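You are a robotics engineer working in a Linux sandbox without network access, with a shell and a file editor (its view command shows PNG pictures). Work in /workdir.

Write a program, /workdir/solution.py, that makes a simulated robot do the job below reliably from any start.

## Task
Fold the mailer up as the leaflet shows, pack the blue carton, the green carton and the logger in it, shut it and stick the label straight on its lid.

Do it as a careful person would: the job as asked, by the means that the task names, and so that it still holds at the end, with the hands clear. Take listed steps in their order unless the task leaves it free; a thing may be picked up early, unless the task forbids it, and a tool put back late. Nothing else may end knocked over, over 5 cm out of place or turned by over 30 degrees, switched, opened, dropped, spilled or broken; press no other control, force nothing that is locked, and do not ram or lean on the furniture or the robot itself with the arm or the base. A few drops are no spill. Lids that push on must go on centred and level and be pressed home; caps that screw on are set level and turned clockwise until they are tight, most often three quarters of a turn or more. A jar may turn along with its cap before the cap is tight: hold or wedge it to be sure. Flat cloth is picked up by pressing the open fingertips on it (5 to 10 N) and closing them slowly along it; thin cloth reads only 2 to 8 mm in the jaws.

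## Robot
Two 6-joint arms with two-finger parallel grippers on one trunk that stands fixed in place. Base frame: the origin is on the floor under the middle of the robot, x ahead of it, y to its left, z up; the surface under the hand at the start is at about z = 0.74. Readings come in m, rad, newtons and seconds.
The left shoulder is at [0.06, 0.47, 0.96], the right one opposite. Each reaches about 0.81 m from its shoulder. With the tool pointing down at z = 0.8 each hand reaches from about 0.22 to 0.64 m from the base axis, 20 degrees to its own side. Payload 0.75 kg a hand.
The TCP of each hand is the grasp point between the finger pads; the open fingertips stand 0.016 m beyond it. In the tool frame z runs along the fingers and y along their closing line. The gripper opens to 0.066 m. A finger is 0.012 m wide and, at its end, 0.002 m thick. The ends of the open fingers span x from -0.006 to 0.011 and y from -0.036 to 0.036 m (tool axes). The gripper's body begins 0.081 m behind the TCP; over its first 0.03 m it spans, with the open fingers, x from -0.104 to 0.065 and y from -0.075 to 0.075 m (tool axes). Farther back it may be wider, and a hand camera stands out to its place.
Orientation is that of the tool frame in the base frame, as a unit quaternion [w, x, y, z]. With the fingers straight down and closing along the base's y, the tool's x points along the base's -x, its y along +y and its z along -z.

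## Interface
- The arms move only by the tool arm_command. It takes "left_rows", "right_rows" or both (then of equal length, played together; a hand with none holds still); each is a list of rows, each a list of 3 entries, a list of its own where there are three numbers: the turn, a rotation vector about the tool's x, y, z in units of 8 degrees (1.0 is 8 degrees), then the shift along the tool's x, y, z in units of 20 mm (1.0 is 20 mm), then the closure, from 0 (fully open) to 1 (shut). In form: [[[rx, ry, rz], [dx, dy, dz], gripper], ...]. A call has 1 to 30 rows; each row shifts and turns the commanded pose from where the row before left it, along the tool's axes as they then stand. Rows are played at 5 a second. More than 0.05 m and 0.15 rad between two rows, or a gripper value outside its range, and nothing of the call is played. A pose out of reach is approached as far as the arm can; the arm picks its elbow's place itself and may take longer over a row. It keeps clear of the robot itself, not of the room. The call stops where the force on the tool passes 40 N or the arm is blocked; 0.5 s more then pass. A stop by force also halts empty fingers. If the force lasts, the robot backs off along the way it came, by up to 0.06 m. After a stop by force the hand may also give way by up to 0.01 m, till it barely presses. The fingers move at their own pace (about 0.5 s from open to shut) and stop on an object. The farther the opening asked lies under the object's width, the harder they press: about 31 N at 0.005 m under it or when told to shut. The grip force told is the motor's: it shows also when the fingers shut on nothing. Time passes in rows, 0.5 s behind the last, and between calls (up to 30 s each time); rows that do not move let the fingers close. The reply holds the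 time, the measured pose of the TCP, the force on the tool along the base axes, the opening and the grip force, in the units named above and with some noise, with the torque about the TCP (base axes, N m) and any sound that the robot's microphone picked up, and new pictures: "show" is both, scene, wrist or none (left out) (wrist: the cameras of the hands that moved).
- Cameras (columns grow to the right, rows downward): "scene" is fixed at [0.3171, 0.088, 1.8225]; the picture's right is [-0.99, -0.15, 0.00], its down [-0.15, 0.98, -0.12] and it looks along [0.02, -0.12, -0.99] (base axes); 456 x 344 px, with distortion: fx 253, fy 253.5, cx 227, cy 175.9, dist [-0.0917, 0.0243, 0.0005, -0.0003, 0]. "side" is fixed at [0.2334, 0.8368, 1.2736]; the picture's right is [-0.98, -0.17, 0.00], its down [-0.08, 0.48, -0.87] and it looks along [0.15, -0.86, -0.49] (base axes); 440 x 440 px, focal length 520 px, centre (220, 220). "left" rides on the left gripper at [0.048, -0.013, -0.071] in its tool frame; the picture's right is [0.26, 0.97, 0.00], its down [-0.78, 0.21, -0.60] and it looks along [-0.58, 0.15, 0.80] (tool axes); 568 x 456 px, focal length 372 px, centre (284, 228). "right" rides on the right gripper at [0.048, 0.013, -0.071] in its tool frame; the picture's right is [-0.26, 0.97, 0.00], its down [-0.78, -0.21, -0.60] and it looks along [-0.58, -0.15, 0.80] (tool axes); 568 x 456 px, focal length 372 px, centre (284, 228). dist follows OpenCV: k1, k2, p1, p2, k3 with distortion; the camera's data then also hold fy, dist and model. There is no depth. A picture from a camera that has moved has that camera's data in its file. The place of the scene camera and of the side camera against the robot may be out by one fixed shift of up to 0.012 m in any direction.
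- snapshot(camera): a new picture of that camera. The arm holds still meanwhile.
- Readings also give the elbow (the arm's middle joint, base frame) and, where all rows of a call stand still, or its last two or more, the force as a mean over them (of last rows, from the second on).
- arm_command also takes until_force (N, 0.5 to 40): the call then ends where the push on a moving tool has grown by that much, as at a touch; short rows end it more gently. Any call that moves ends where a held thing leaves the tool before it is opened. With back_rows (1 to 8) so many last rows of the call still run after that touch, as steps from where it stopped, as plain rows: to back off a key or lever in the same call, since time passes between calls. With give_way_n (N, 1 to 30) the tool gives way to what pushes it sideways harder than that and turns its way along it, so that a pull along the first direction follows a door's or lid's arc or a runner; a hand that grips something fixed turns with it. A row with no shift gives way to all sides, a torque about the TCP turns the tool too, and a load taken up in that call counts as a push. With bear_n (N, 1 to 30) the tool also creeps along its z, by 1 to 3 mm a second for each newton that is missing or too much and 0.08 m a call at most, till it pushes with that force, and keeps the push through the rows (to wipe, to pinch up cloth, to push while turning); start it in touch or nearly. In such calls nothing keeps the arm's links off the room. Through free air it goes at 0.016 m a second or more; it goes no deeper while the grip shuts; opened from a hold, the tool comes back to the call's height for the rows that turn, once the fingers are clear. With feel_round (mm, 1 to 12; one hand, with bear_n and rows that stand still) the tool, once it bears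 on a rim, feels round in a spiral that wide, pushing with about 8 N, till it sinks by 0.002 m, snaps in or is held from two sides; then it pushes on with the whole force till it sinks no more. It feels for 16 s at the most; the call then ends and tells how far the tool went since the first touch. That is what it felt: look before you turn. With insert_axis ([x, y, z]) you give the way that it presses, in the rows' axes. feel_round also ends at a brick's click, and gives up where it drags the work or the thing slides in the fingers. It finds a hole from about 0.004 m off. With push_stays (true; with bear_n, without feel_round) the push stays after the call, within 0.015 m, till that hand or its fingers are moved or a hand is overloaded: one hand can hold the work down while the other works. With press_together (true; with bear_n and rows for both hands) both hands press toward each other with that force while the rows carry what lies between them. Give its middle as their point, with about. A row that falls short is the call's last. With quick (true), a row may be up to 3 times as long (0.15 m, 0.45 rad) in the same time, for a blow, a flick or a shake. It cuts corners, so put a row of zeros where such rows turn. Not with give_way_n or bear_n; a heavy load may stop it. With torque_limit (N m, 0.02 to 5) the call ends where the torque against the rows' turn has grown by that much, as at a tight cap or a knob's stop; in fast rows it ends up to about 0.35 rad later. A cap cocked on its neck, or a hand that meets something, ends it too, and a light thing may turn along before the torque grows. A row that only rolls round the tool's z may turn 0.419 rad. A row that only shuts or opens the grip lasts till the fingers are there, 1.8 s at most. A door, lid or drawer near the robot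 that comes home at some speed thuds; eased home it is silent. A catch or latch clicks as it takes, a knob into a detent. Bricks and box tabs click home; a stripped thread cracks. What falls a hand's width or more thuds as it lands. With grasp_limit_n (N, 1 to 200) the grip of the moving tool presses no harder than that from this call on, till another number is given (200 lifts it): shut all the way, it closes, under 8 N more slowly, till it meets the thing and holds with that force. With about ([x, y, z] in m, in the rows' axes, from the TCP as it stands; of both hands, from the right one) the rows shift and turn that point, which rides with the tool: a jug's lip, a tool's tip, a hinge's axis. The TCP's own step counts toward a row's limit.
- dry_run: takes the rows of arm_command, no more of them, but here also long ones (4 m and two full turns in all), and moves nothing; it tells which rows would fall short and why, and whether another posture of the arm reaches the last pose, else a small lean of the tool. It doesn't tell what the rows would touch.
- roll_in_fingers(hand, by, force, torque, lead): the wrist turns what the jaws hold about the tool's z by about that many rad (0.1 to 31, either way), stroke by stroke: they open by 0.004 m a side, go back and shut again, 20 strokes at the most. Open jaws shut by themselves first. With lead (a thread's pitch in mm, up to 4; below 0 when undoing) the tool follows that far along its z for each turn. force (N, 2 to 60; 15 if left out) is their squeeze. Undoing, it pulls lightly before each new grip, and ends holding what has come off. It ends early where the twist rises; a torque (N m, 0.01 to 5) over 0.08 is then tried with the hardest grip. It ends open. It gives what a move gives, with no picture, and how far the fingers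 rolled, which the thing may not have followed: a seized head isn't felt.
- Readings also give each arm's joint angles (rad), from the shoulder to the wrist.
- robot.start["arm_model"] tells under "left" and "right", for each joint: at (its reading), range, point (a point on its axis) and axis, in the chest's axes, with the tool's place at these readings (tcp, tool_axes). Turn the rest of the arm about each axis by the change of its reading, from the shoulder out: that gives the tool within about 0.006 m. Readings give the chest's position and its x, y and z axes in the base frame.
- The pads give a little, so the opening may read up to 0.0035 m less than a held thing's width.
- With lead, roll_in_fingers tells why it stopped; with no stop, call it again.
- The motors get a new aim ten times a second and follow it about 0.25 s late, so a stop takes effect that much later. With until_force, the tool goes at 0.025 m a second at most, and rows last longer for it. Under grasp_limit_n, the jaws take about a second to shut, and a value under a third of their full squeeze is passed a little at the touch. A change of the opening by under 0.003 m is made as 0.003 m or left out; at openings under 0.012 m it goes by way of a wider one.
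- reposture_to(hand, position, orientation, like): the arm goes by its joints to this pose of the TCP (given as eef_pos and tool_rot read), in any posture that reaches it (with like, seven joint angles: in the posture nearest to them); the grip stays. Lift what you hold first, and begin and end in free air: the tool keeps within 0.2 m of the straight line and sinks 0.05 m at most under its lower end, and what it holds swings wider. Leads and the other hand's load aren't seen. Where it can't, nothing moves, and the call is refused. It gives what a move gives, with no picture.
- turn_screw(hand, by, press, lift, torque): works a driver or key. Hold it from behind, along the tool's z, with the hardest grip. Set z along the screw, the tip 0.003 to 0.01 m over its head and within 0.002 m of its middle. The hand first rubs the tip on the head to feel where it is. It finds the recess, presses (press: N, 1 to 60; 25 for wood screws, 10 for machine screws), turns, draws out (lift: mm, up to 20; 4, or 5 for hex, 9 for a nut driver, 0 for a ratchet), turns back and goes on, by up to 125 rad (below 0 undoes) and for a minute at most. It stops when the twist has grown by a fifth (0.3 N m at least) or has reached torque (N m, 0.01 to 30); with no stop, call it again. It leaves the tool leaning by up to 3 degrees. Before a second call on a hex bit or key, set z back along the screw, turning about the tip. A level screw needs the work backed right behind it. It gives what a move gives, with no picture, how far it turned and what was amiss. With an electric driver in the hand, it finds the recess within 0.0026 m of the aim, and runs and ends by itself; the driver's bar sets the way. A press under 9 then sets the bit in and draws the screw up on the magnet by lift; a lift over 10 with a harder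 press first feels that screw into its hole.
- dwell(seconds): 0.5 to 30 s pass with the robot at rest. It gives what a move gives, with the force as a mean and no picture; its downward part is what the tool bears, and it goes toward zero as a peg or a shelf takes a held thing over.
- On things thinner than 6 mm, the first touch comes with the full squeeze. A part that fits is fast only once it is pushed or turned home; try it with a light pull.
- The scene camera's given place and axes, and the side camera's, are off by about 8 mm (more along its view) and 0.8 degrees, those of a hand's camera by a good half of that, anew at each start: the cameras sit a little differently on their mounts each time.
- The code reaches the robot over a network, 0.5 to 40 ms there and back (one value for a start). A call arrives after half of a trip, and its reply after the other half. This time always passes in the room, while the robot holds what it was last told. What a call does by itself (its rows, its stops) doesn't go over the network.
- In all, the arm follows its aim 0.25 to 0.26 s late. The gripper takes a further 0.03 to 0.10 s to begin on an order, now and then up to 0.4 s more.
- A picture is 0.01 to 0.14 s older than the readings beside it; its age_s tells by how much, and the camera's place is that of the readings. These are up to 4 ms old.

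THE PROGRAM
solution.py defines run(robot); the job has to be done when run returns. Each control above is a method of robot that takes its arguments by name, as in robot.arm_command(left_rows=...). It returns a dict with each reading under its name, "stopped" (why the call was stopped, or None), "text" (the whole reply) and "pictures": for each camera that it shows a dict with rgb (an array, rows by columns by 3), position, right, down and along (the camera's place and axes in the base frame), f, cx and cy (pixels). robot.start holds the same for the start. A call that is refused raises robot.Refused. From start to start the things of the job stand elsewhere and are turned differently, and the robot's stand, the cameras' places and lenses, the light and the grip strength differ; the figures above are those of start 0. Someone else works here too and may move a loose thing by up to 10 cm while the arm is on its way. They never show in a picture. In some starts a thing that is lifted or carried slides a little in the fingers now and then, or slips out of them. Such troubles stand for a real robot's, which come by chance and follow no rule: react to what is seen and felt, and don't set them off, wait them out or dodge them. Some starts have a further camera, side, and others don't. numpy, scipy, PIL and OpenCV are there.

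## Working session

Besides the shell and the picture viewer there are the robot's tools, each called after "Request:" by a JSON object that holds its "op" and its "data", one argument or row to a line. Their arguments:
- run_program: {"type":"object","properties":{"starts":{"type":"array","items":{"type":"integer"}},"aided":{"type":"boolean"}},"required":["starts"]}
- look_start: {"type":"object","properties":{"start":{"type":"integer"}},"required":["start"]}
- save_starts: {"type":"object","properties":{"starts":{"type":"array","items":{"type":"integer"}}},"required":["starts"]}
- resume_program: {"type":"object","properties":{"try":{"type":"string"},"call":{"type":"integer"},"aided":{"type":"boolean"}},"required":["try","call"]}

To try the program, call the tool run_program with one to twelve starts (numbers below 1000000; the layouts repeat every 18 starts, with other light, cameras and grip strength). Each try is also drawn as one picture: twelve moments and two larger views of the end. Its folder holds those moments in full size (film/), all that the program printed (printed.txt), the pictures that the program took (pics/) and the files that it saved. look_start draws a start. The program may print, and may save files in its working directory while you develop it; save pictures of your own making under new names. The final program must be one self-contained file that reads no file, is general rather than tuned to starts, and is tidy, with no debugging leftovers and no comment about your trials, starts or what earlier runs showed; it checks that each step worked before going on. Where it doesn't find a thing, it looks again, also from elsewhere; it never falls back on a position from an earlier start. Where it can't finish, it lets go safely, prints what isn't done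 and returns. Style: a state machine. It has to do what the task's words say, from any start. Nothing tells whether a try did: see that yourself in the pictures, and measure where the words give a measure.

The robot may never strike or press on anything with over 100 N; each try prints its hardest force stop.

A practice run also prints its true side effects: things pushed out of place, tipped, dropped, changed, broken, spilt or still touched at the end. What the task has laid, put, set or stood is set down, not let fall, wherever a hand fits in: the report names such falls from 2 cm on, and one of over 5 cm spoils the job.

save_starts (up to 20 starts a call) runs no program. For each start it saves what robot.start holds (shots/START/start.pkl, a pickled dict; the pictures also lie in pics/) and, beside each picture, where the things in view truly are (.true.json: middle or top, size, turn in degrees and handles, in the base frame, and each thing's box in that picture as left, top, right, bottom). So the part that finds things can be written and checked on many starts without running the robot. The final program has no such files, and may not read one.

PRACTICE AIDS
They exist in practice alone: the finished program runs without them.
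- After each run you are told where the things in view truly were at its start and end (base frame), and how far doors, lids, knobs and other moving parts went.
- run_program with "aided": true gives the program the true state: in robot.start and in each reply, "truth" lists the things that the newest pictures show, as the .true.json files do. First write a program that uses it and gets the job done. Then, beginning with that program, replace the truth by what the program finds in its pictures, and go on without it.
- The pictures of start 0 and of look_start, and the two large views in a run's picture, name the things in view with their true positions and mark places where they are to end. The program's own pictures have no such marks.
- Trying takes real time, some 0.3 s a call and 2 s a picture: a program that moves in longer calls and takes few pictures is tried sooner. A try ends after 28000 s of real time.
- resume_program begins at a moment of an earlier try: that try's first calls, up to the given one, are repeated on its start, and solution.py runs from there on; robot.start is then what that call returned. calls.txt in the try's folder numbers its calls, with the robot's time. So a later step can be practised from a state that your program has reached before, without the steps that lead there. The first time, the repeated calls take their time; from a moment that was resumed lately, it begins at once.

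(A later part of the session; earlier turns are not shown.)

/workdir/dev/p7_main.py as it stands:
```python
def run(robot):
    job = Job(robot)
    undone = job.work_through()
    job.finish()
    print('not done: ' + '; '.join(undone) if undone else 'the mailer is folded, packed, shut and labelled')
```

```bash
cd /workdir; cat final.sh; cat b.sh; ls dev; wc -l dev/p*.py; awk 'length>120 {print FILENAME":"FNR": "$0}' dev/p[1-7]*.py
```

```text
#!/bin/sh
cd /workdir/dev; cat p1_base.py p2_arm.py p3_see.py p4_plan.py p5_job.py p6_run.py p7_main.py > ../solution.py; cd ..; python3 -m py_compile solution.py; wc -l solution.py
#!/bin/sh
# b.sh [run-prefix call]... ['extra python'] : dev build, optionally with checkpoints
cd /workdir/dev; cat p1_base.py p2_arm.py p3_see.py p4_plan.py p5_job.py p6_run.py devjob2.py > ../solution.py; cd ..
while [ $# -ge 2 ]; do ./ck.sh runs/$(ls runs | grep "^$1") $2; shift 2; done
[ -n "$1" ] && printf '%s\n' "$1" >> solution.py
python3 -m py_compile solution.py
base.py
cal.py
cam.py
chk.py
cold.py
crop.py
devjob.py
devjob2.py
devjob2_v3.py
ds.py
e1.py
e10.py
e11.py
e12.py
e13.py
e14.py
e15.py
e16.py
e17.py
e18.py
e19.py
e2.py
e20.py
e21.py
e22.py
e23.py
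e24.py
e25.py
e26.py
e27.py
e28.py
e29.py
e3.py
e30.py
e31.py
e32.py
e33.py
e34.py
e35.py
e36.py
e37.py
e38.py
e39.py
e4.py
e40.py
e41.py
e5.py
e50.py
e51.py
e52.py
e53.py
e54.py
e55.py
e6.py
e7.py
e8.py
e9.py
exp0.py
exp1.py
exp2.py
final_124.py
fit.py
mkck.py
mock.py
mock2.py
mock3.py
model.py
mont.py
mot.py
p1_base.py
p1_old.py
p1_v2.py
p2_arm.py
p2_old.py
p3_old.py
p3_see.py
p3_v1.py
p3_v2.py
p3_v3.py
p4_plan.py
p4_v2.py
p4_v3.py
p5_job.py
p5_v1.py
p5_v2.py
p5_v3.py
p5_v4.py
p5_v5.py
p5_v6.py
p5_v7.py
p5_v8.py
p6_run.py
p6_v1.py
p6_v2.py
p6_v3.py
p6_v4.py
p6_v5.py
p6_v6.py
p6_v7.py
p6_v8.py
p7_main.py
peek.py
pre_wrap
replay.py
show.py
show2.py
show3.py
sub.py
summ.py
t1.py
t10.py
t11.py
t12.py
t13.py
t14.py
t15.py
t16.py
t17.py
t18.py
t19.py
t2.py
t20.py
t21.py
t22.py
t23.py
t24.py
t25.py
t26.py
t27.py
t3.py
t30.py
t31.py
t32.py
t33.py
t34.py
t35.py
t36.py
t37.py
t38.py
t4.py
t40.py
t41.py
t42.py
t43.py
t44.py
t45.py
t46.py
t47.py
t48.py
t49.py
t5.py
t50.py
t51.py
t52.py
t53.py
t54.py
t55.py
t56.py
t57.py
t6.py
t60.py
t61.py
t62.py
t63.py
t64.py
t7.py
t70.py
t71.py
t72.py
t73.py
t8.py
t9.py
t_drop.py
t_gap.py
util.py
vz.py
wrap120.py
x1.py
   178 dev/p1_base.py
   124 dev/p1_old.py
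   141 dev/p1_v2.py
   265 dev/p2_arm.py
   189 dev/p2_old.py
   256 dev/p3_old.py
   476 dev/p3_see.py
   272 dev/p3_v1.py
   275 dev/p3_v2.py
   448 dev/p3_v3.py
   113 dev/p4_plan.py
   106 dev/p4_v2.py
   102 dev/p4_v3.py
   559 dev/p5_job.py
   453 dev/p5_v1.py
   458 dev/p5_v2.py
   472 dev/p5_v3.py
   486 dev/p5_v4.py
   506 dev/p5_v5.py
   511 dev/p5_v6.py
   514 dev/p5_v7.py
   527 dev/p5_v8.py
   487 dev/p6_run.py
   245 dev/p6_v1.py
   271 dev/p6_v2.py
   267 dev/p6_v3.py
   404 dev/p6_v4.py
   435 dev/p6_v5.py
   434 dev/p6_v6.py
   436 dev/p6_v7.py
   462 dev/p6_v8.py
     5 dev/p7_main.py
     8 dev/peek.py
 10885 total
dev/p1_base.py:157:     """A map of the flat blank, and points round each panel: its number, place, outward direction, and whether it is a cut."""
dev/p2_old.py:91:         lag += max(0.3, 1 / self.trust) * (np.where(sliding, self.lean * friction, np.clip(lag, -friction, friction)) - lag)
dev/p2_old.py:144:                 poses[hand] += [(p0 + (p1 - p0) * t, from_rotvec(turns[hand] * t) @ R0, w0 + (w1 - w0) * t, f0 + (f1 - f0) * t)
dev/p2_old.py:154:             self.take(self.robot.arm_command(**{hand + '_rows': plan[0] for hand, plan in plans.items()}, show='none', **options))
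dev/p3_old.py:103:             shift, good = find_edges(picture, pixels, normals, reach) if len(pixels) else (np.zeros(0), np.zeros(0, bool))
dev/p3_old.py:131:     pixels = project(picture, picture['pose'], np.stack(np.meshgrid(xs, ys, [TABLE + CARD], indexing='ij'), -1)[:, :, 0])
dev/p3_old.py:137:             cv2.fillPoly(shape, [np.round(((panel[3] @ rot(Z, yaw).T)[:, 1::-1] / step + 70) * 8).astype(np.int32)], 1, shift=3)
dev/p3_old.py:138:         score = cv2.matchTemplate(evidence, (2.0 * shape - cv2.dilate(shape, np.ones((11, 11)))).astype(np.float32), cv2.TM_CCORR)
dev/p3_old.py:141:             best = (score[i, j], np.array([xs[i + 70], ys[j + 70], yaw]), (evidence[i:i + 141, j:j + 141][shape > 0] > 0).mean())
dev/p3_old.py:152:     turns = np.stack(np.meshgrid(*[np.arange(-6, 6.1, 1.0)] * 2, np.arange(-6, 6.1, 2.0)), -1).reshape(-1, 3) @ pose[0].T
dev/p3_old.py:157:     x, _, counts = fit_outline([picture], lambda x: ([nudged(pose, x[:3] * 0.015, x[3:] * 3)], {}), 6, (20, 14, 9, 5, 3))
dev/p3_old.py:164:         a, b, c, d = np.array([mm(7.5, 34, 16), mm(-2.9, 34, 16), mm(-13.5, 36.9, -14), mm(13.2, 49.6, -14)]) * [1, s, 1]
dev/p3_old.py:186:     shift = shifts[np.clip(sample(level, pixels + 4 * normals) - sample(level, pixels - 4 * normals), -0.4, 0.4).mean(1).argmax()]
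dev/p3_old.py:192:         targets, normals = pixels + normals * offsets[rise.argmax(1)][:, None], normals * (rise.max(1, keepdims=True) > 10)
dev/p3_old.py:193:         shift = least_squares(lambda s: ((outline(s)[0] - targets) * normals).sum(1), shift, loss='soft_l1', x_scale=0.001).x
dev/p3_old.py:223:             out += [(pose[1] - turn.T @ seen[1]) / spread[0] / 1.5, (pose[1] - seen[1]) / spread[1] / 1.5, to_rotvec(turn) / spread[2]]
dev/p3_old.py:241: def fit_mailer(pictures, place, angles, free=(), reaches=(14, 9, 5, 3, 3), names=tuple(BLANK), spread=(0.008, 0.008, 3), slack=10.0):
dev/p3_old.py:246:         return place + x[:3] * spread, {**angles, **{name: angles.get(name, 0.0) + slack * d for name, d in zip(free, x[3:])}}
dev/p3_old.py:250:         return [seen_from(where, nudged(picture['pose'], part[:3] * 0.001, part[3:] * (0.25 if picture['name'] in HANDS else 0.03)))
dev/p3_see.py:147:     """Where a shape, painted from outlines with weights, fits best on the evidence at a height, and its mean evidence there."""
dev/p3_see.py:228:         targets, normals = pixels + normals * offsets[rise.argmax(1)][:, None], normals * (rise.max(1, keepdims=True) > 10)
dev/p3_see.py:298:     """How well the mailer, folded so, explains the pictures: card inside its outline, and cut edges where it has them."""
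dev/p3_see.py:443:     brightness = colour_of(picture, 'label') - 0.6 * (picture['smooth'][..., 1] < 0.5 * np.percentile(picture['smooth'][..., 1], 80))
dev/p3_see.py:465:     """The cells of the table that no picture shows as bare top or as card, and those of the board round the middle item."""
dev/p3_v1.py:103:             shift, good = find_edges(picture, pixels, normals, reach) if len(pixels) else (np.zeros(0), np.zeros(0, bool))
dev/p3_v1.py:131:     pixels = project(picture, picture['pose'], np.stack(np.meshgrid(xs, ys, [TABLE + CARD], indexing='ij'), -1)[:, :, 0])
dev/p3_v1.py:137:             cv2.fillPoly(shape, [np.round(((panel[3] @ rot(Z, yaw).T)[:, 1::-1] / step + 70) * 8).astype(np.int32)], 1, shift=3)
dev/p3_v1.py:138:         score = cv2.matchTemplate(evidence, (2.0 * shape - cv2.dilate(shape, np.ones((11, 11)))).astype(np.float32), cv2.TM_CCORR)
dev/p3_v1.py:141:             best = (score[i, j], np.array([xs[i + 70], ys[j + 70], yaw]), (evidence[i:i + 141, j:j + 141][shape > 0] > 0).mean())
dev/p3_v1.py:152:     turns = np.stack(np.meshgrid(*[np.arange(-6, 6.1, 1.0)] * 2, np.arange(-6, 6.1, 2.0)), -1).reshape(-1, 3) @ pose[0].T
dev/p3_v1.py:157:     x, _, counts = fit_outline([picture], lambda x: ([nudged(pose, x[:3] * 0.015, x[3:] * 3)], {}), 6, (20, 14, 9, 5, 3))
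dev/p3_v1.py:164:         a, b, c, d = np.array([mm(7.5, 34, 16), mm(-2.9, 34, 16), mm(-13.5, 36.9, -14), mm(13.2, 49.6, -14)]) * [1, s, 1]
dev/p3_v1.py:186:     shift = shifts[np.clip(sample(level, pixels + 4 * normals) - sample(level, pixels - 4 * normals), -0.4, 0.4).mean(1).argmax()]
dev/p3_v1.py:192:         targets, normals = pixels + normals * offsets[rise.argmax(1)][:, None], normals * (rise.max(1, keepdims=True) > 10)
dev/p3_v1.py:193:         shift = least_squares(lambda s: ((outline(s)[0] - targets) * normals).sum(1), shift, loss='soft_l1', x_scale=0.001).x
dev/p3_v1.py:223:             out += [(pose[1] - turn.T @ seen[1]) / spread[0] / 1.5, (pose[1] - seen[1]) / spread[1] / 1.5, to_rotvec(turn) / spread[2]]
dev/p3_v1.py:241: def fit_mailer(pictures, place, angles, free=(), reaches=(14, 9, 5, 3, 3), names=tuple(BLANK), spread=(0.008, 0.008, 3), slack=10.0):
dev/p3_v1.py:246:         return place + x[:3] * spread, {**angles, **{name: angles.get(name, 0.0) + slack * d for name, d in zip(free, x[3:])}}
dev/p3_v1.py:250:         return [seen_from(where, nudged(picture['pose'], part[:3] * 0.001, part[3:] * (0.25 if picture['name'] in HANDS else 0.03)))
dev/p3_v1.py:269:         free |= cv2.morphologyEx(seen.astype(np.uint8), cv2.MORPH_OPEN, cv2.getStructuringElement(cv2.MORPH_ELLIPSE, (15, 15))) > 0
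dev/p3_v2.py:103:             shift, good = find_edges(picture, pixels, normals, reach) if len(pixels) else (np.zeros(0), np.zeros(0, bool))
dev/p3_v2.py:131:     pixels = project(picture, picture['pose'], np.stack(np.meshgrid(xs, ys, [TABLE + CARD], indexing='ij'), -1)[:, :, 0])
dev/p3_v2.py:137:             cv2.fillPoly(shape, [np.round(((panel[3] @ rot(Z, yaw).T)[:, 1::-1] / step + 70) * 8).astype(np.int32)], 1, shift=3)
dev/p3_v2.py:138:         score = cv2.matchTemplate(evidence, (2.0 * shape - cv2.dilate(shape, np.ones((11, 11)))).astype(np.float32), cv2.TM_CCORR)
dev/p3_v2.py:141:             best = (score[i, j], np.array([xs[i + 70], ys[j + 70], yaw]), (evidence[i:i + 141, j:j + 141][shape > 0] > 0).mean())
dev/p3_v2.py:152:     turns = np.stack(np.meshgrid(*[np.arange(-6, 6.1, 1.0)] * 2, np.arange(-6, 6.1, 2.0)), -1).reshape(-1, 3) @ pose[0].T
dev/p3_v2.py:167:         a, b, c, d = np.array([mm(7.5, 34, 18.5), mm(-2.9, 34, 18.5), mm(-13.5, 36.9, -11.5), mm(13.2, 49.6, -11.5)]) * [1, s, 1]
dev/p3_v2.py:189:     shift = shifts[np.clip(sample(level, pixels + 4 * normals) - sample(level, pixels - 4 * normals), -0.4, 0.4).mean(1).argmax()]
dev/p3_v2.py:195:         targets, normals = pixels + normals * offsets[rise.argmax(1)][:, None], normals * (rise.max(1, keepdims=True) > 10)
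dev/p3_v2.py:196:         shift = least_squares(lambda s: ((outline(s)[0] - targets) * normals).sum(1), shift, loss='soft_l1', x_scale=0.001).x
dev/p3_v2.py:244: def fit_mailer(pictures, place, angles, free=(), reaches=(14, 9, 5, 3, 3), names=tuple(BLANK), spread=(0.008, 0.008, 3), slack=10.0):
dev/p3_v2.py:249:         return place + x[:3] * spread, {**angles, **{name: angles.get(name, 0.0) + slack * d for name, d in zip(free, x[3:])}}
dev/p3_v2.py:253:         return [seen_from(where, nudged(picture['pose'], part[:3] * 0.001, part[3:] * (0.25 if picture['name'] in HANDS else 0.03)))
dev/p3_v2.py:272:         free |= cv2.morphologyEx(seen.astype(np.uint8), cv2.MORPH_OPEN, cv2.getStructuringElement(cv2.MORPH_ELLIPSE, (15, 15))) > 0
dev/p3_v3.py:38:                 bare=bare.astype(np.float32), ridge=ridge, near_ridge=np.clip(cv2.dilate(ridge, np.ones((3, 3))) / 0.1 - 0.9, -0.4, 0.6))
dev/p3_v3.py:73:     shown = (pixels > 4).all(1) & (pixels < np.array(mask.shape[::-1]) - 5).all(1) & ((points[0] - pose[1]) @ pose[0][:, 2] > 0.03)
dev/p3_v3.py:78:     return mask, Edges(*(part[keep] for part in (EDGE_PANELS, EDGE_POINTS + CARD * face * Z, pixels + face * upward, normals, cut)))
dev/p3_v3.py:135:             return np.concatenate([((project(picture, pose, points) - edges.pixels) * edges.normals).sum(1) for picture, pose, edges, points
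dev/p3_v3.py:143:     """Where a shape, painted from outlines with weights, fits best on the evidence at a height, and its mean evidence there."""
dev/p3_v3.py:145:     pixels = project(picture, picture['pose'], np.stack(np.meshgrid(xs, ys, [TABLE + height], indexing='ij'), -1)[:, :, 0])
dev/p3_v3.py:152:             cv2.fillPoly(shape, [np.round(((outline @ rot(Z, yaw).T)[:, 1::-1] / step + half) * 8).astype(np.int32)], weight, shift=3)
dev/p3_v3.py:165:                        [(outline, -1) for outline in margins] + [(outline, 1) for outline in outlines], range(-60, 61, 3))
dev/p3_v3.py:174:     turns = np.stack(np.meshgrid(*[np.arange(-6, 6.1, 1.0)] * 2, np.arange(-6, 6.1, 2.0)), -1).reshape(-1, 3) @ pose[0].T
dev/p3_v3.py:177:     score = sum(sample(evidence, pixels - d * edges.normals, 0) - sample(evidence, pixels + d * edges.normals, 0) for d in (4, 9))
dev/p3_v3.py:189:         a, b, c, d = np.array([mm(7.5, 34, 18.5), mm(-2.9, 34, 18.5), mm(-13.5, 36.9, -11.5), mm(13.2, 49.6, -11.5)]) * [1, s, 1]
dev/p3_v3.py:211:     shift = shifts[np.clip(sample(level, pixels + 4 * normals) - sample(level, pixels - 4 * normals), -0.4, 0.4).mean(1).argmax()]
dev/p3_v3.py:217:         targets, normals = pixels + normals * offsets[rise.argmax(1)][:, None], normals * (rise.max(1, keepdims=True) > 10)
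dev/p3_v3.py:218:         shift = least_squares(lambda s: ((outline(s)[0] - targets) * normals).sum(1), shift, loss='soft_l1', x_scale=0.001).x
dev/p3_v3.py:255:         return np.concatenate([x] + [((project(picture, seen_from(where, pose), edges.flat) - edges.pixels) * edges.normals).sum(1)
dev/p3_v3.py:271:         return place + x[:3] * [0.01, 0.01, 4], {**angles, **{name: angles[name] + 5 * d for name, d in zip(creases, x[3:])}}
dev/p3_v3.py:275:         return [seen_from(where, nudged(picture['pose'], part[:3] * 0.001, part[3:] * (0.2 if picture['name'] in HANDS else 0.03)))
dev/p3_v3.py:283:     """How well the mailer, folded so, explains the pictures: card inside its outline, and cut edges where it has them."""
dev/p3_v3.py:300:             inner, outer = (sample(picture['card'] - picture['bare'], (edges.pixels + d * edges.normals)[None, ~edges.cut], 0)
dev/p3_v3.py:313:                          project(picture, picture['pose'], (origin(place) + shifts)[:, None] + points @ rot(Z, yaw).T), 0).sum(1)
dev/p3_v3.py:323:         held |= {f'{hand} {part}' for part in parts[:5 if rolled(angles, hand) else 2 if angles[hand + ' outer'] > 20 else 1]}
dev/p3_v3.py:334:         place, start, poses = fit_mailer(pictures, place, start, [name for name in loose_creases(start) if name in outcomes[0]], (20, 12, 6))
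dev/p3_v3.py:379:             hull = box[cv2.convexHull(project(picture, picture['pose'], points_of(x, box)).astype(np.float32), returnPoints=False)[:, 0]]
dev/p3_v3.py:380:             points = np.vstack([np.linspace(a, b, 2 + int(np.linalg.norm(b - a) / 0.003))[1:-1] for a, b in zip(hull, np.roll(hull, -1, 0))])
dev/p3_v3.py:381:             along = np.vstack([np.tile(b - a, (int(np.linalg.norm(b - a) / 0.003), 1)) for a, b in zip(hull, np.roll(hull, -1, 0))])
dev/p3_v3.py:383:             normals = (ahead - pixels)[:, ::-1] * [1, -1] / (np.linalg.norm(ahead - pixels, axis=1, keepdims=True) + 1e-12)
dev/p3_v3.py:386:             drop = (profile[:, 2:-6] - profile[:, 6:-2]) * (profile[:, :-8] > 0.53) * (1 - 0.4 * (offsets[4:-4] / reach) ** 2)
dev/p3_v3.py:393:             return np.concatenate([((project(picture, picture['pose'], points_of(x, points)) - targets) * normals).sum(1)
dev/p3_v3.py:417:     brightness = colour_of(picture, 'label') - 0.6 * (picture['smooth'][..., 1] < 0.5 * np.percentile(picture['smooth'][..., 1], 80))
dev/p3_v3.py:428:     return sum((colour_of(picture, name) * paint(picture, [project(picture, seen_from(place, picture['pose']), rim)])).sum()
dev/p3_v3.py:438:     """The cells of the table that no picture shows as bare top or as card, and those of the board round the middle item."""
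< truncated lines 307-559 >
... / 2], R, opening)
dev/p6_v5.py:172:             strain = self.arms['right'].strain(np.array([pose.p for pose in poses]), np.array([pose.R for pose in poses])).max()
dev/p6_v5.py:175:         rows = [(66, 30, up) for up in (45, 28, 12, 0)] + [(66,), (34,), (22,)] + [(0, 0, up) for up in range(0, 106, 21)]
dev/p6_v5.py:199:             self.drive({hand: [pinch(opening) for opening in (22, 34, 66)] + [pinch(66, 30), pinch(66, 30, 45)]}, step=0.008, touching=True)
dev/p6_v5.py:252:             self.work(hand, [dab(across, opening, *row) for row in ((0, 0), (0, 7), (0, 7), (0, 0), (8, 0))], step=0.004)
dev/p6_v5.py:317:         """Measure the mailer's place and creases; where the pictures do not bear the result out, look again from elsewhere."""
dev/p6_v5.py:319:             targets = {hand: reach_to(hand, (20, 70 if self.angles[hand + ' outer'] < 60 else 25, 20), (0, 0, 0)) for hand in HANDS}
dev/p6_v5.py:320:             self.fly({hand: self.aim_camera(hand, placed(targets[hand], self.place).p, distance, tilt) for hand in HANDS})
dev/p6_v5.py:341:         angles = fit_mailer(pictures, self.place, max(guesses, key=partial(likeness, pictures, poses)), ['front', 'back', 'lid'], (12, 6, 3, 3))[1]
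dev/p6_v5.py:354:         label, share = fit_box(self.pictures[:2], 'label', LABEL, absolute(Thing(mm(*LABEL_AT), np.eye(3)), mailer), (10, 10, 1), (0, 0, 6))
dev/p6_v5.py:366:             return bend(title, acts, name, 0, 15)._replace(done=lambda: self.edge_height(name) >= (11 if name == 'front' else 7), tries=7)
dev/p6_v5.py:373:                        **{f'{side} {wall} ear': 104 if first and side != hand else 90 for side in HANDS for wall in ('front', 'back')}}
dev/p6_v5.py:374:             sprung = [{hand + ' outer': a, hand + ' top': b, hand + ' inner': b + 14} for a in range(30, 91, 10) for b in range(0, 64, 7)]
dev/p6_v5.py:375:             return [State(f'roll the {hand} inner wall in', [partial(self.roll_side, hand)], partial(self.rolled, hand), [upright] + sprung, 6),
dev/p6_v5.py:376:                     State(f'lock the {hand} side wall', [partial(self.lock_side, hand)], lambda: self.clicks >= 2 or self.attempt > 2)]
dev/p6_v5.py:378:         bent = [{'tuck': 52, 'lid': -10}] + [{'lid': a, 'tuck': b} for a in range(-24, 25, 8) for b in range(10, 91, 10)]
dev/p6_v5.py:383:             *(pry(f'pry the {hand} side flap', [partial(self.pry, (0, 210.6), (0, 1), 36, 10, 18, 0, hand)], hand + ' inner') for hand in HANDS),
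dev/p6_v5.py:390:             *(bend(f'raise the {hand} side wall', [partial(self.raise_side, hand)], hand + ' outer', 28, 43) for hand in HANDS[::-1]),
dev/p6_v5.py:392:             *(State(f'pack the {name}', [partial(self.pack, name)], partial(self.packed, name), tries=5) for name in ITEMS),
dev/p6_v5.py:393:             *(bend(f'fold the {hand} wing in', [partial(self.fold_wing, hand)], hand + ' wing', 76, 85) for hand in HANDS),
dev/p6_v6.py:6: STATIONS = ((0.38, 0.35), (0.3, 0.46), (0.5, 0.42), (0.48, 0.18), (0.3, 0.18))     # where a hand's camera searches its side
dev/p6_v6.py:36:     """The hand astride the label's free end, its pads pitched down; as it closes, the lower pad rises and bends the end up."""
dev/p6_v6.py:75:         stations += [(side, np.array([x, SIDE[side] * y, TABLE + 0.04])) for side in (hand, OTHER[hand]) for x, y in STATIONS]
dev/p6_v6.py:93:                            shifted(start, by + 7, 0, 0), shifted(start, by, 0, 0), shifted(start, by, 0, 70)]}, step=0.005)
dev/p6_v6.py:102:             return [carrying(item_grip(self.sizes[name]), 1000 * item.p + lift * Z, item.R @ rot(Z, half), opening) for half in (0, 180)]
dev/p6_v6.py:108:             chosen = min(grips(0, 60), key=lambda pose: max(0, self.arms[hand].strain(pose.p, pose.R)) + 20 * max(0, self.cramped(pose)))
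dev/p6_v6.py:131:         thing, share = fit_box([self.look(camera)], name, size, absolute(held, tool), shifts, turns, (70, 40) * near + (24, 14, 8, 5, 3))
dev/p6_v6.py:138:         """Carry an item over and lower it to the floor; by a side wall the hand leans in, to keep its finger off the wall."""
dev/p6_v6.py:146:             return carrying(held, np.array([u, 33 * side or -2.5, CARD * 1000 + lift]) + R @ [0, side * width / 2, height / 2], R, opening)
dev/p6_v6.py:170:             strain = self.arms['right'].strain(np.array([pose.p for pose in poses]), np.array([pose.R for pose in poses])).max()
dev/p6_v6.py:173:         rows = [(66, 30, up) for up in (45, 28, 12, 0)] + [(66,), (34,), (22,)] + [(0, 0, up) for up in range(0, 106, 21)]
dev/p6_v6.py:197:             self.drive({hand: [pinch(opening) for opening in (22, 34, 66)] + [pinch(66, 30), pinch(66, 30, 45)]}, step=0.008, touching=True)
dev/p6_v6.py:250:             self.work(hand, [dab(across, opening, *row) for row in ((0, 0), (0, 7), (0, 7), (0, 0), (8, 0))], step=0.004)
dev/p6_v6.py:315:         """Measure the mailer's place and creases; where the pictures do not bear the result out, look again from elsewhere."""
dev/p6_v6.py:317:             targets = {hand: reach_to(hand, (20, 70 if self.angles[hand + ' outer'] < 60 else 25, 20), (0, 0, 0)) for hand in HANDS}
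dev/p6_v6.py:318:             self.fly({hand: self.aim_camera(hand, placed(targets[hand], self.place).p, distance, tilt) for hand in HANDS})
dev/p6_v6.py:339:         angles = fit_mailer(pictures, self.place, max(guesses, key=partial(likeness, pictures, poses)), ['front', 'back', 'lid'], (12, 6, 3, 3))[1]
dev/p6_v6.py:352:         label, share = fit_box(self.pictures[:2], 'label', LABEL, absolute(Thing(mm(*LABEL_AT), np.eye(3)), mailer), (10, 10, 1), (0, 0, 6))
dev/p6_v6.py:364:             return bend(title, acts, name, 0, 15)._replace(done=lambda: self.edge_height(name) >= (11 if name == 'front' else 7), tries=7)
dev/p6_v6.py:371:                        **{f'{side} {wall} ear': 84 if first and side != hand else 90 for side in HANDS for wall in ('front', 'back')}}
dev/p6_v6.py:372:             sprung = [{hand + ' outer': a, hand + ' top': b, hand + ' inner': b + 14} for a in range(30, 91, 10) for b in range(0, 64, 7)]
dev/p6_v6.py:375:                     State(f'lock the {hand} side wall', [partial(self.lock_side, hand)], lambda: self.clicks >= 2 or self.attempt > 2)]
dev/p6_v6.py:377:         bent = [{'tuck': 52, 'lid': -10}] + [{'lid': a, 'tuck': b} for a in range(-24, 25, 8) for b in range(10, 91, 10)]
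dev/p6_v6.py:382:             *(pry(f'pry the {hand} side flap', [partial(self.pry, (0, 210.6), (0, 1), 36, 10, 18, 0, hand)], hand + ' inner') for hand in HANDS),
dev/p6_v6.py:389:             *(bend(f'raise the {hand} side wall', [partial(self.raise_side, hand)], hand + ' outer', 28, 43) for hand in HANDS[::-1]),
dev/p6_v6.py:391:             *(State(f'pack the {name}', [partial(self.pack, name)], partial(self.packed, name), tries=5) for name in ITEMS),
dev/p6_v6.py:392:             *(bend(f'fold the {hand} wing in', [partial(self.fold_wing, hand)], hand + ' wing', 76, 85) for hand in HANDS),
dev/p6_v7.py:6: STATIONS = ((0.38, 0.35), (0.3, 0.46), (0.5, 0.42), (0.48, 0.18), (0.3, 0.18))     # where a hand's camera searches its side
dev/p6_v7.py:36:     """The hand astride the label's free end, its pads pitched down; as it closes, the lower pad rises and bends the end up."""
dev/p6_v7.py:75:         stations += [(side, np.array([x, SIDE[side] * y, TABLE + 0.04])) for side in (hand, OTHER[hand]) for x, y in STATIONS]
dev/p6_v7.py:93:                            shifted(start, by + 7, 0, 0), shifted(start, by, 0, 0), shifted(start, by, 0, 70)]}, step=0.005)
dev/p6_v7.py:102:             return [carrying(item_grip(self.sizes[name]), 1000 * item.p + lift * Z, item.R @ rot(Z, half), opening) for half in (0, 180)]
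dev/p6_v7.py:108:             chosen = min(grips(0, 60), key=lambda pose: max(0, self.arms[hand].strain(pose.p, pose.R)) + 20 * max(0, self.cramped(pose)))
dev/p6_v7.py:131:         thing, share = fit_box([self.look(camera)], name, size, absolute(held, tool), shifts, turns, (70, 40) * near + (24, 14, 8, 5, 3))
dev/p6_v7.py:138:         """Carry an item over and lower it to the floor; by a side wall the hand leans in, to keep its finger off the wall."""
dev/p6_v7.py:146:             return carrying(held, np.array([u, 33 * side or -2.5, CARD * 1000 + lift]) + R @ [0, side * width / 2, height / 2], R, opening)
dev/p6_v7.py:170:             strain = self.arms['right'].strain(np.array([pose.p for pose in poses]), np.array([pose.R for pose in poses])).max()
dev/p6_v7.py:173:         rows = [(66, 30, up) for up in (45, 28, 12, 0)] + [(66,), (34,), (22,)] + [(0, 0, up) for up in range(0, 106, 21)]
dev/p6_v7.py:197:             self.drive({hand: [pinch(opening) for opening in (22, 34, 66)] + [pinch(66, 30), pinch(66, 30, 45)]}, step=0.008, touching=True)
dev/p6_v7.py:250:             self.work(hand, [dab(across, opening, *row) for row in ((0, 0), (0, 7), (0, 7), (0, 0), (8, 0))], step=0.004)
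dev/p6_v7.py:315:         """Measure the mailer's place and creases; where the pictures do not bear the result out, look again from elsewhere."""
dev/p6_v7.py:317:             targets = {hand: reach_to(hand, (20, 70 if self.angles[hand + ' outer'] < 60 else 25, 20), (0, 0, 0)) for hand in HANDS}
dev/p6_v7.py:318:             self.fly({hand: self.aim_camera(hand, placed(targets[hand], self.place).p, distance, tilt) for hand in HANDS})
dev/p6_v7.py:339:         angles = fit_mailer(pictures, self.place, max(guesses, key=partial(likeness, pictures, poses)), ['front', 'back', 'lid'], (12, 6, 3, 3))[1]
dev/p6_v7.py:352:         label, share = fit_box(self.pictures[:2], 'label', LABEL, absolute(Thing(mm(*LABEL_AT), np.eye(3)), mailer), (10, 10, 1), (0, 0, 6))
dev/p6_v7.py:364:             return bend(title, acts, name, 0, 15)._replace(done=lambda: self.edge_height(name) >= (11 if name == 'front' else 7), tries=7)
dev/p6_v7.py:371:                        **{f'{side} {wall} ear': 84 if first and side != hand else 90 for side in HANDS for wall in ('front', 'back')}}
dev/p6_v7.py:372:             sprung = [{hand + ' outer': a, hand + ' top': b, hand + ' inner': b + 14} for a in range(30, 91, 10) for b in range(0, 64, 7)]
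dev/p6_v7.py:375:                     State(f'lock the {hand} side wall', [partial(self.lock_side, hand)], lambda: self.clicks >= 2 or self.attempt > 2)]
dev/p6_v7.py:377:         bent = [{'tuck': 52, 'lid': -10}] + [{'lid': a, 'tuck': b} for a in range(-24, 25, 8) for b in range(10, 91, 10)]
dev/p6_v7.py:382:             *(pry(f'pry the {hand} side flap', [partial(self.pry, (0, 210.6), (0, 1), 36, 10, 18, 0, hand)], hand + ' inner') for hand in HANDS),
dev/p6_v7.py:389:             *(bend(f'raise the {hand} side wall', [partial(self.raise_side, hand)], hand + ' outer', 28, 43) for hand in HANDS[::-1]),
dev/p6_v7.py:391:             *(State(f'pack the {name}', [partial(self.pack, name)], partial(self.packed, name), tries=5) for name in ITEMS),
dev/p6_v7.py:392:             *(bend(f'fold the {hand} wing in', [partial(self.fold_wing, hand)], hand + ' wing', 76, 85) for hand in HANDS),
dev/p6_v8.py:6: STATIONS = ((0.38, 0.35), (0.3, 0.46), (0.5, 0.42), (0.48, 0.18), (0.3, 0.18))     # where a hand's camera searches its side
dev/p6_v8.py:36:     """The hand astride the label's free end, its pads pitched down; as it closes, the lower pad rises and bends the end up."""
dev/p6_v8.py:75:         stations += [(side, np.array([x, SIDE[side] * y, TABLE + 0.04])) for side in (hand, OTHER[hand]) for x, y in STATIONS]
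dev/p6_v8.py:93:                            shifted(start, by + 7, 0, 0), shifted(start, by, 0, 0), shifted(start, by, 0, 70)]}, step=0.005)
dev/p6_v8.py:122:             return [carrying(item_grip(self.sizes[name]), 1000 * item.p + lift * Z, item.R @ rot(Z, half), opening) for half in (0, 180)]
dev/p6_v8.py:132:             chosen = min(grips(0, 60), key=lambda pose: max(0, self.arms[hand].strain(pose.p, pose.R)) + 20 * max(0, self.cramped(pose)))
dev/p6_v8.py:156:         thing, share = fit_box([self.look(camera)], name, size, absolute(held, tool), shifts, turns, (70, 40) * near + (24, 14, 8, 5, 3))
dev/p6_v8.py:163:         """Carry an item over and lower it to the floor; by a side wall the hand leans in, to keep its finger off the wall."""
dev/p6_v8.py:171:             return carrying(held, np.array([u, 33 * side or -2.5, CARD * 1000 + lift]) + R @ [0, side * width / 2, height / 2], R, opening)
dev/p6_v8.py:195:             strain = self.arms['right'].strain(np.array([pose.p for pose in poses]), np.array([pose.R for pose in poses])).max()
dev/p6_v8.py:198:         rows = [(66, 30, up) for up in (45, 28, 12, 0)] + [(66,), (34,), (22,)] + [(0, 0, up) for up in range(0, 106, 21)]
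dev/p6_v8.py:222:             self.drive({hand: [pinch(opening) for opening in (22, 34, 66)] + [pinch(66, 30), pinch(66, 30, 45)]}, step=0.008, touching=True)
dev/p6_v8.py:275:             self.work(hand, [dab(across, opening, *row) for row in ((0, 0), (0, 7), (0, 7), (0, 0), (8, 0))], step=0.004)
dev/p6_v8.py:340:         """Measure the mailer's place and creases; where the pictures do not bear the result out, look again from elsewhere."""
dev/p6_v8.py:342:             targets = {hand: reach_to(hand, (20, 70 if self.angles[hand + ' outer'] < 60 else 25, 20), (0, 0, 0)) for hand in HANDS}
dev/p6_v8.py:343:             self.fly({hand: self.aim_camera(hand, placed(targets[hand], self.place).p, distance, tilt) for hand in HANDS})
dev/p6_v8.py:378:         label, share = fit_box(self.pictures[:2], 'label', LABEL, absolute(Thing(mm(*LABEL_AT), np.eye(3)), mailer), (10, 10, 1), (0, 0, 6))
dev/p6_v8.py:390:             return bend(title, acts, name, 0, 15)._replace(done=lambda: self.edge_height(name) >= (11 if name == 'front' else 7), tries=7)
dev/p6_v8.py:397:                        **{f'{side} {wall} ear': 84 if first and side != hand else 90 for side in HANDS for wall in ('front', 'back')}}
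dev/p6_v8.py:398:             sprung = [{hand + ' outer': a, hand + ' top': b, hand + ' inner': b + 14} for a in range(30, 91, 10) for b in range(0, 64, 7)]
dev/p6_v8.py:401:                     State(f'lock the {hand} side wall', [partial(self.lock_side, hand)], lambda: self.clicks >= 2 or self.attempt > 2)]
dev/p6_v8.py:403:         bent = [{'tuck': 52, 'lid': -10}] + [{'lid': a, 'tuck': b} for a in range(-24, 25, 8) for b in range(10, 91, 10)]
dev/p6_v8.py:408:             *(pry(f'pry the {hand} side flap', [partial(self.pry, (0, 210.6), (0, 1), 36, 10, 18, 0, hand)], hand + ' inner') for hand in HANDS),
dev/p6_v8.py:415:             *(bend(f'raise the {hand} side wall', [partial(self.raise_side, hand)], hand + ' outer', 28, 43) for hand in HANDS[::-1]),
dev/p6_v8.py:417:             *(State(f'pack the {name}', [partial(self.pack, name)], partial(self.packed, name), tries=5) for name in ITEMS),
dev/p6_v8.py:418:             *(bend(f'fold the {hand} wing in', [partial(self.fold_wing, hand)], hand + ' wing', 76, 85) for hand in HANDS),
```

```bash
cd /workdir; ls runs | tail -12; df -h /workdir | tail -1
```

```text
124_start115
124_start116
124_start117
124_start118
124_start119
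126_start108
127_start108
128_start108
129_start112
129_start113
130_start112
131_start108
/dev/vda        252G  9.5G   72G  12% /
```

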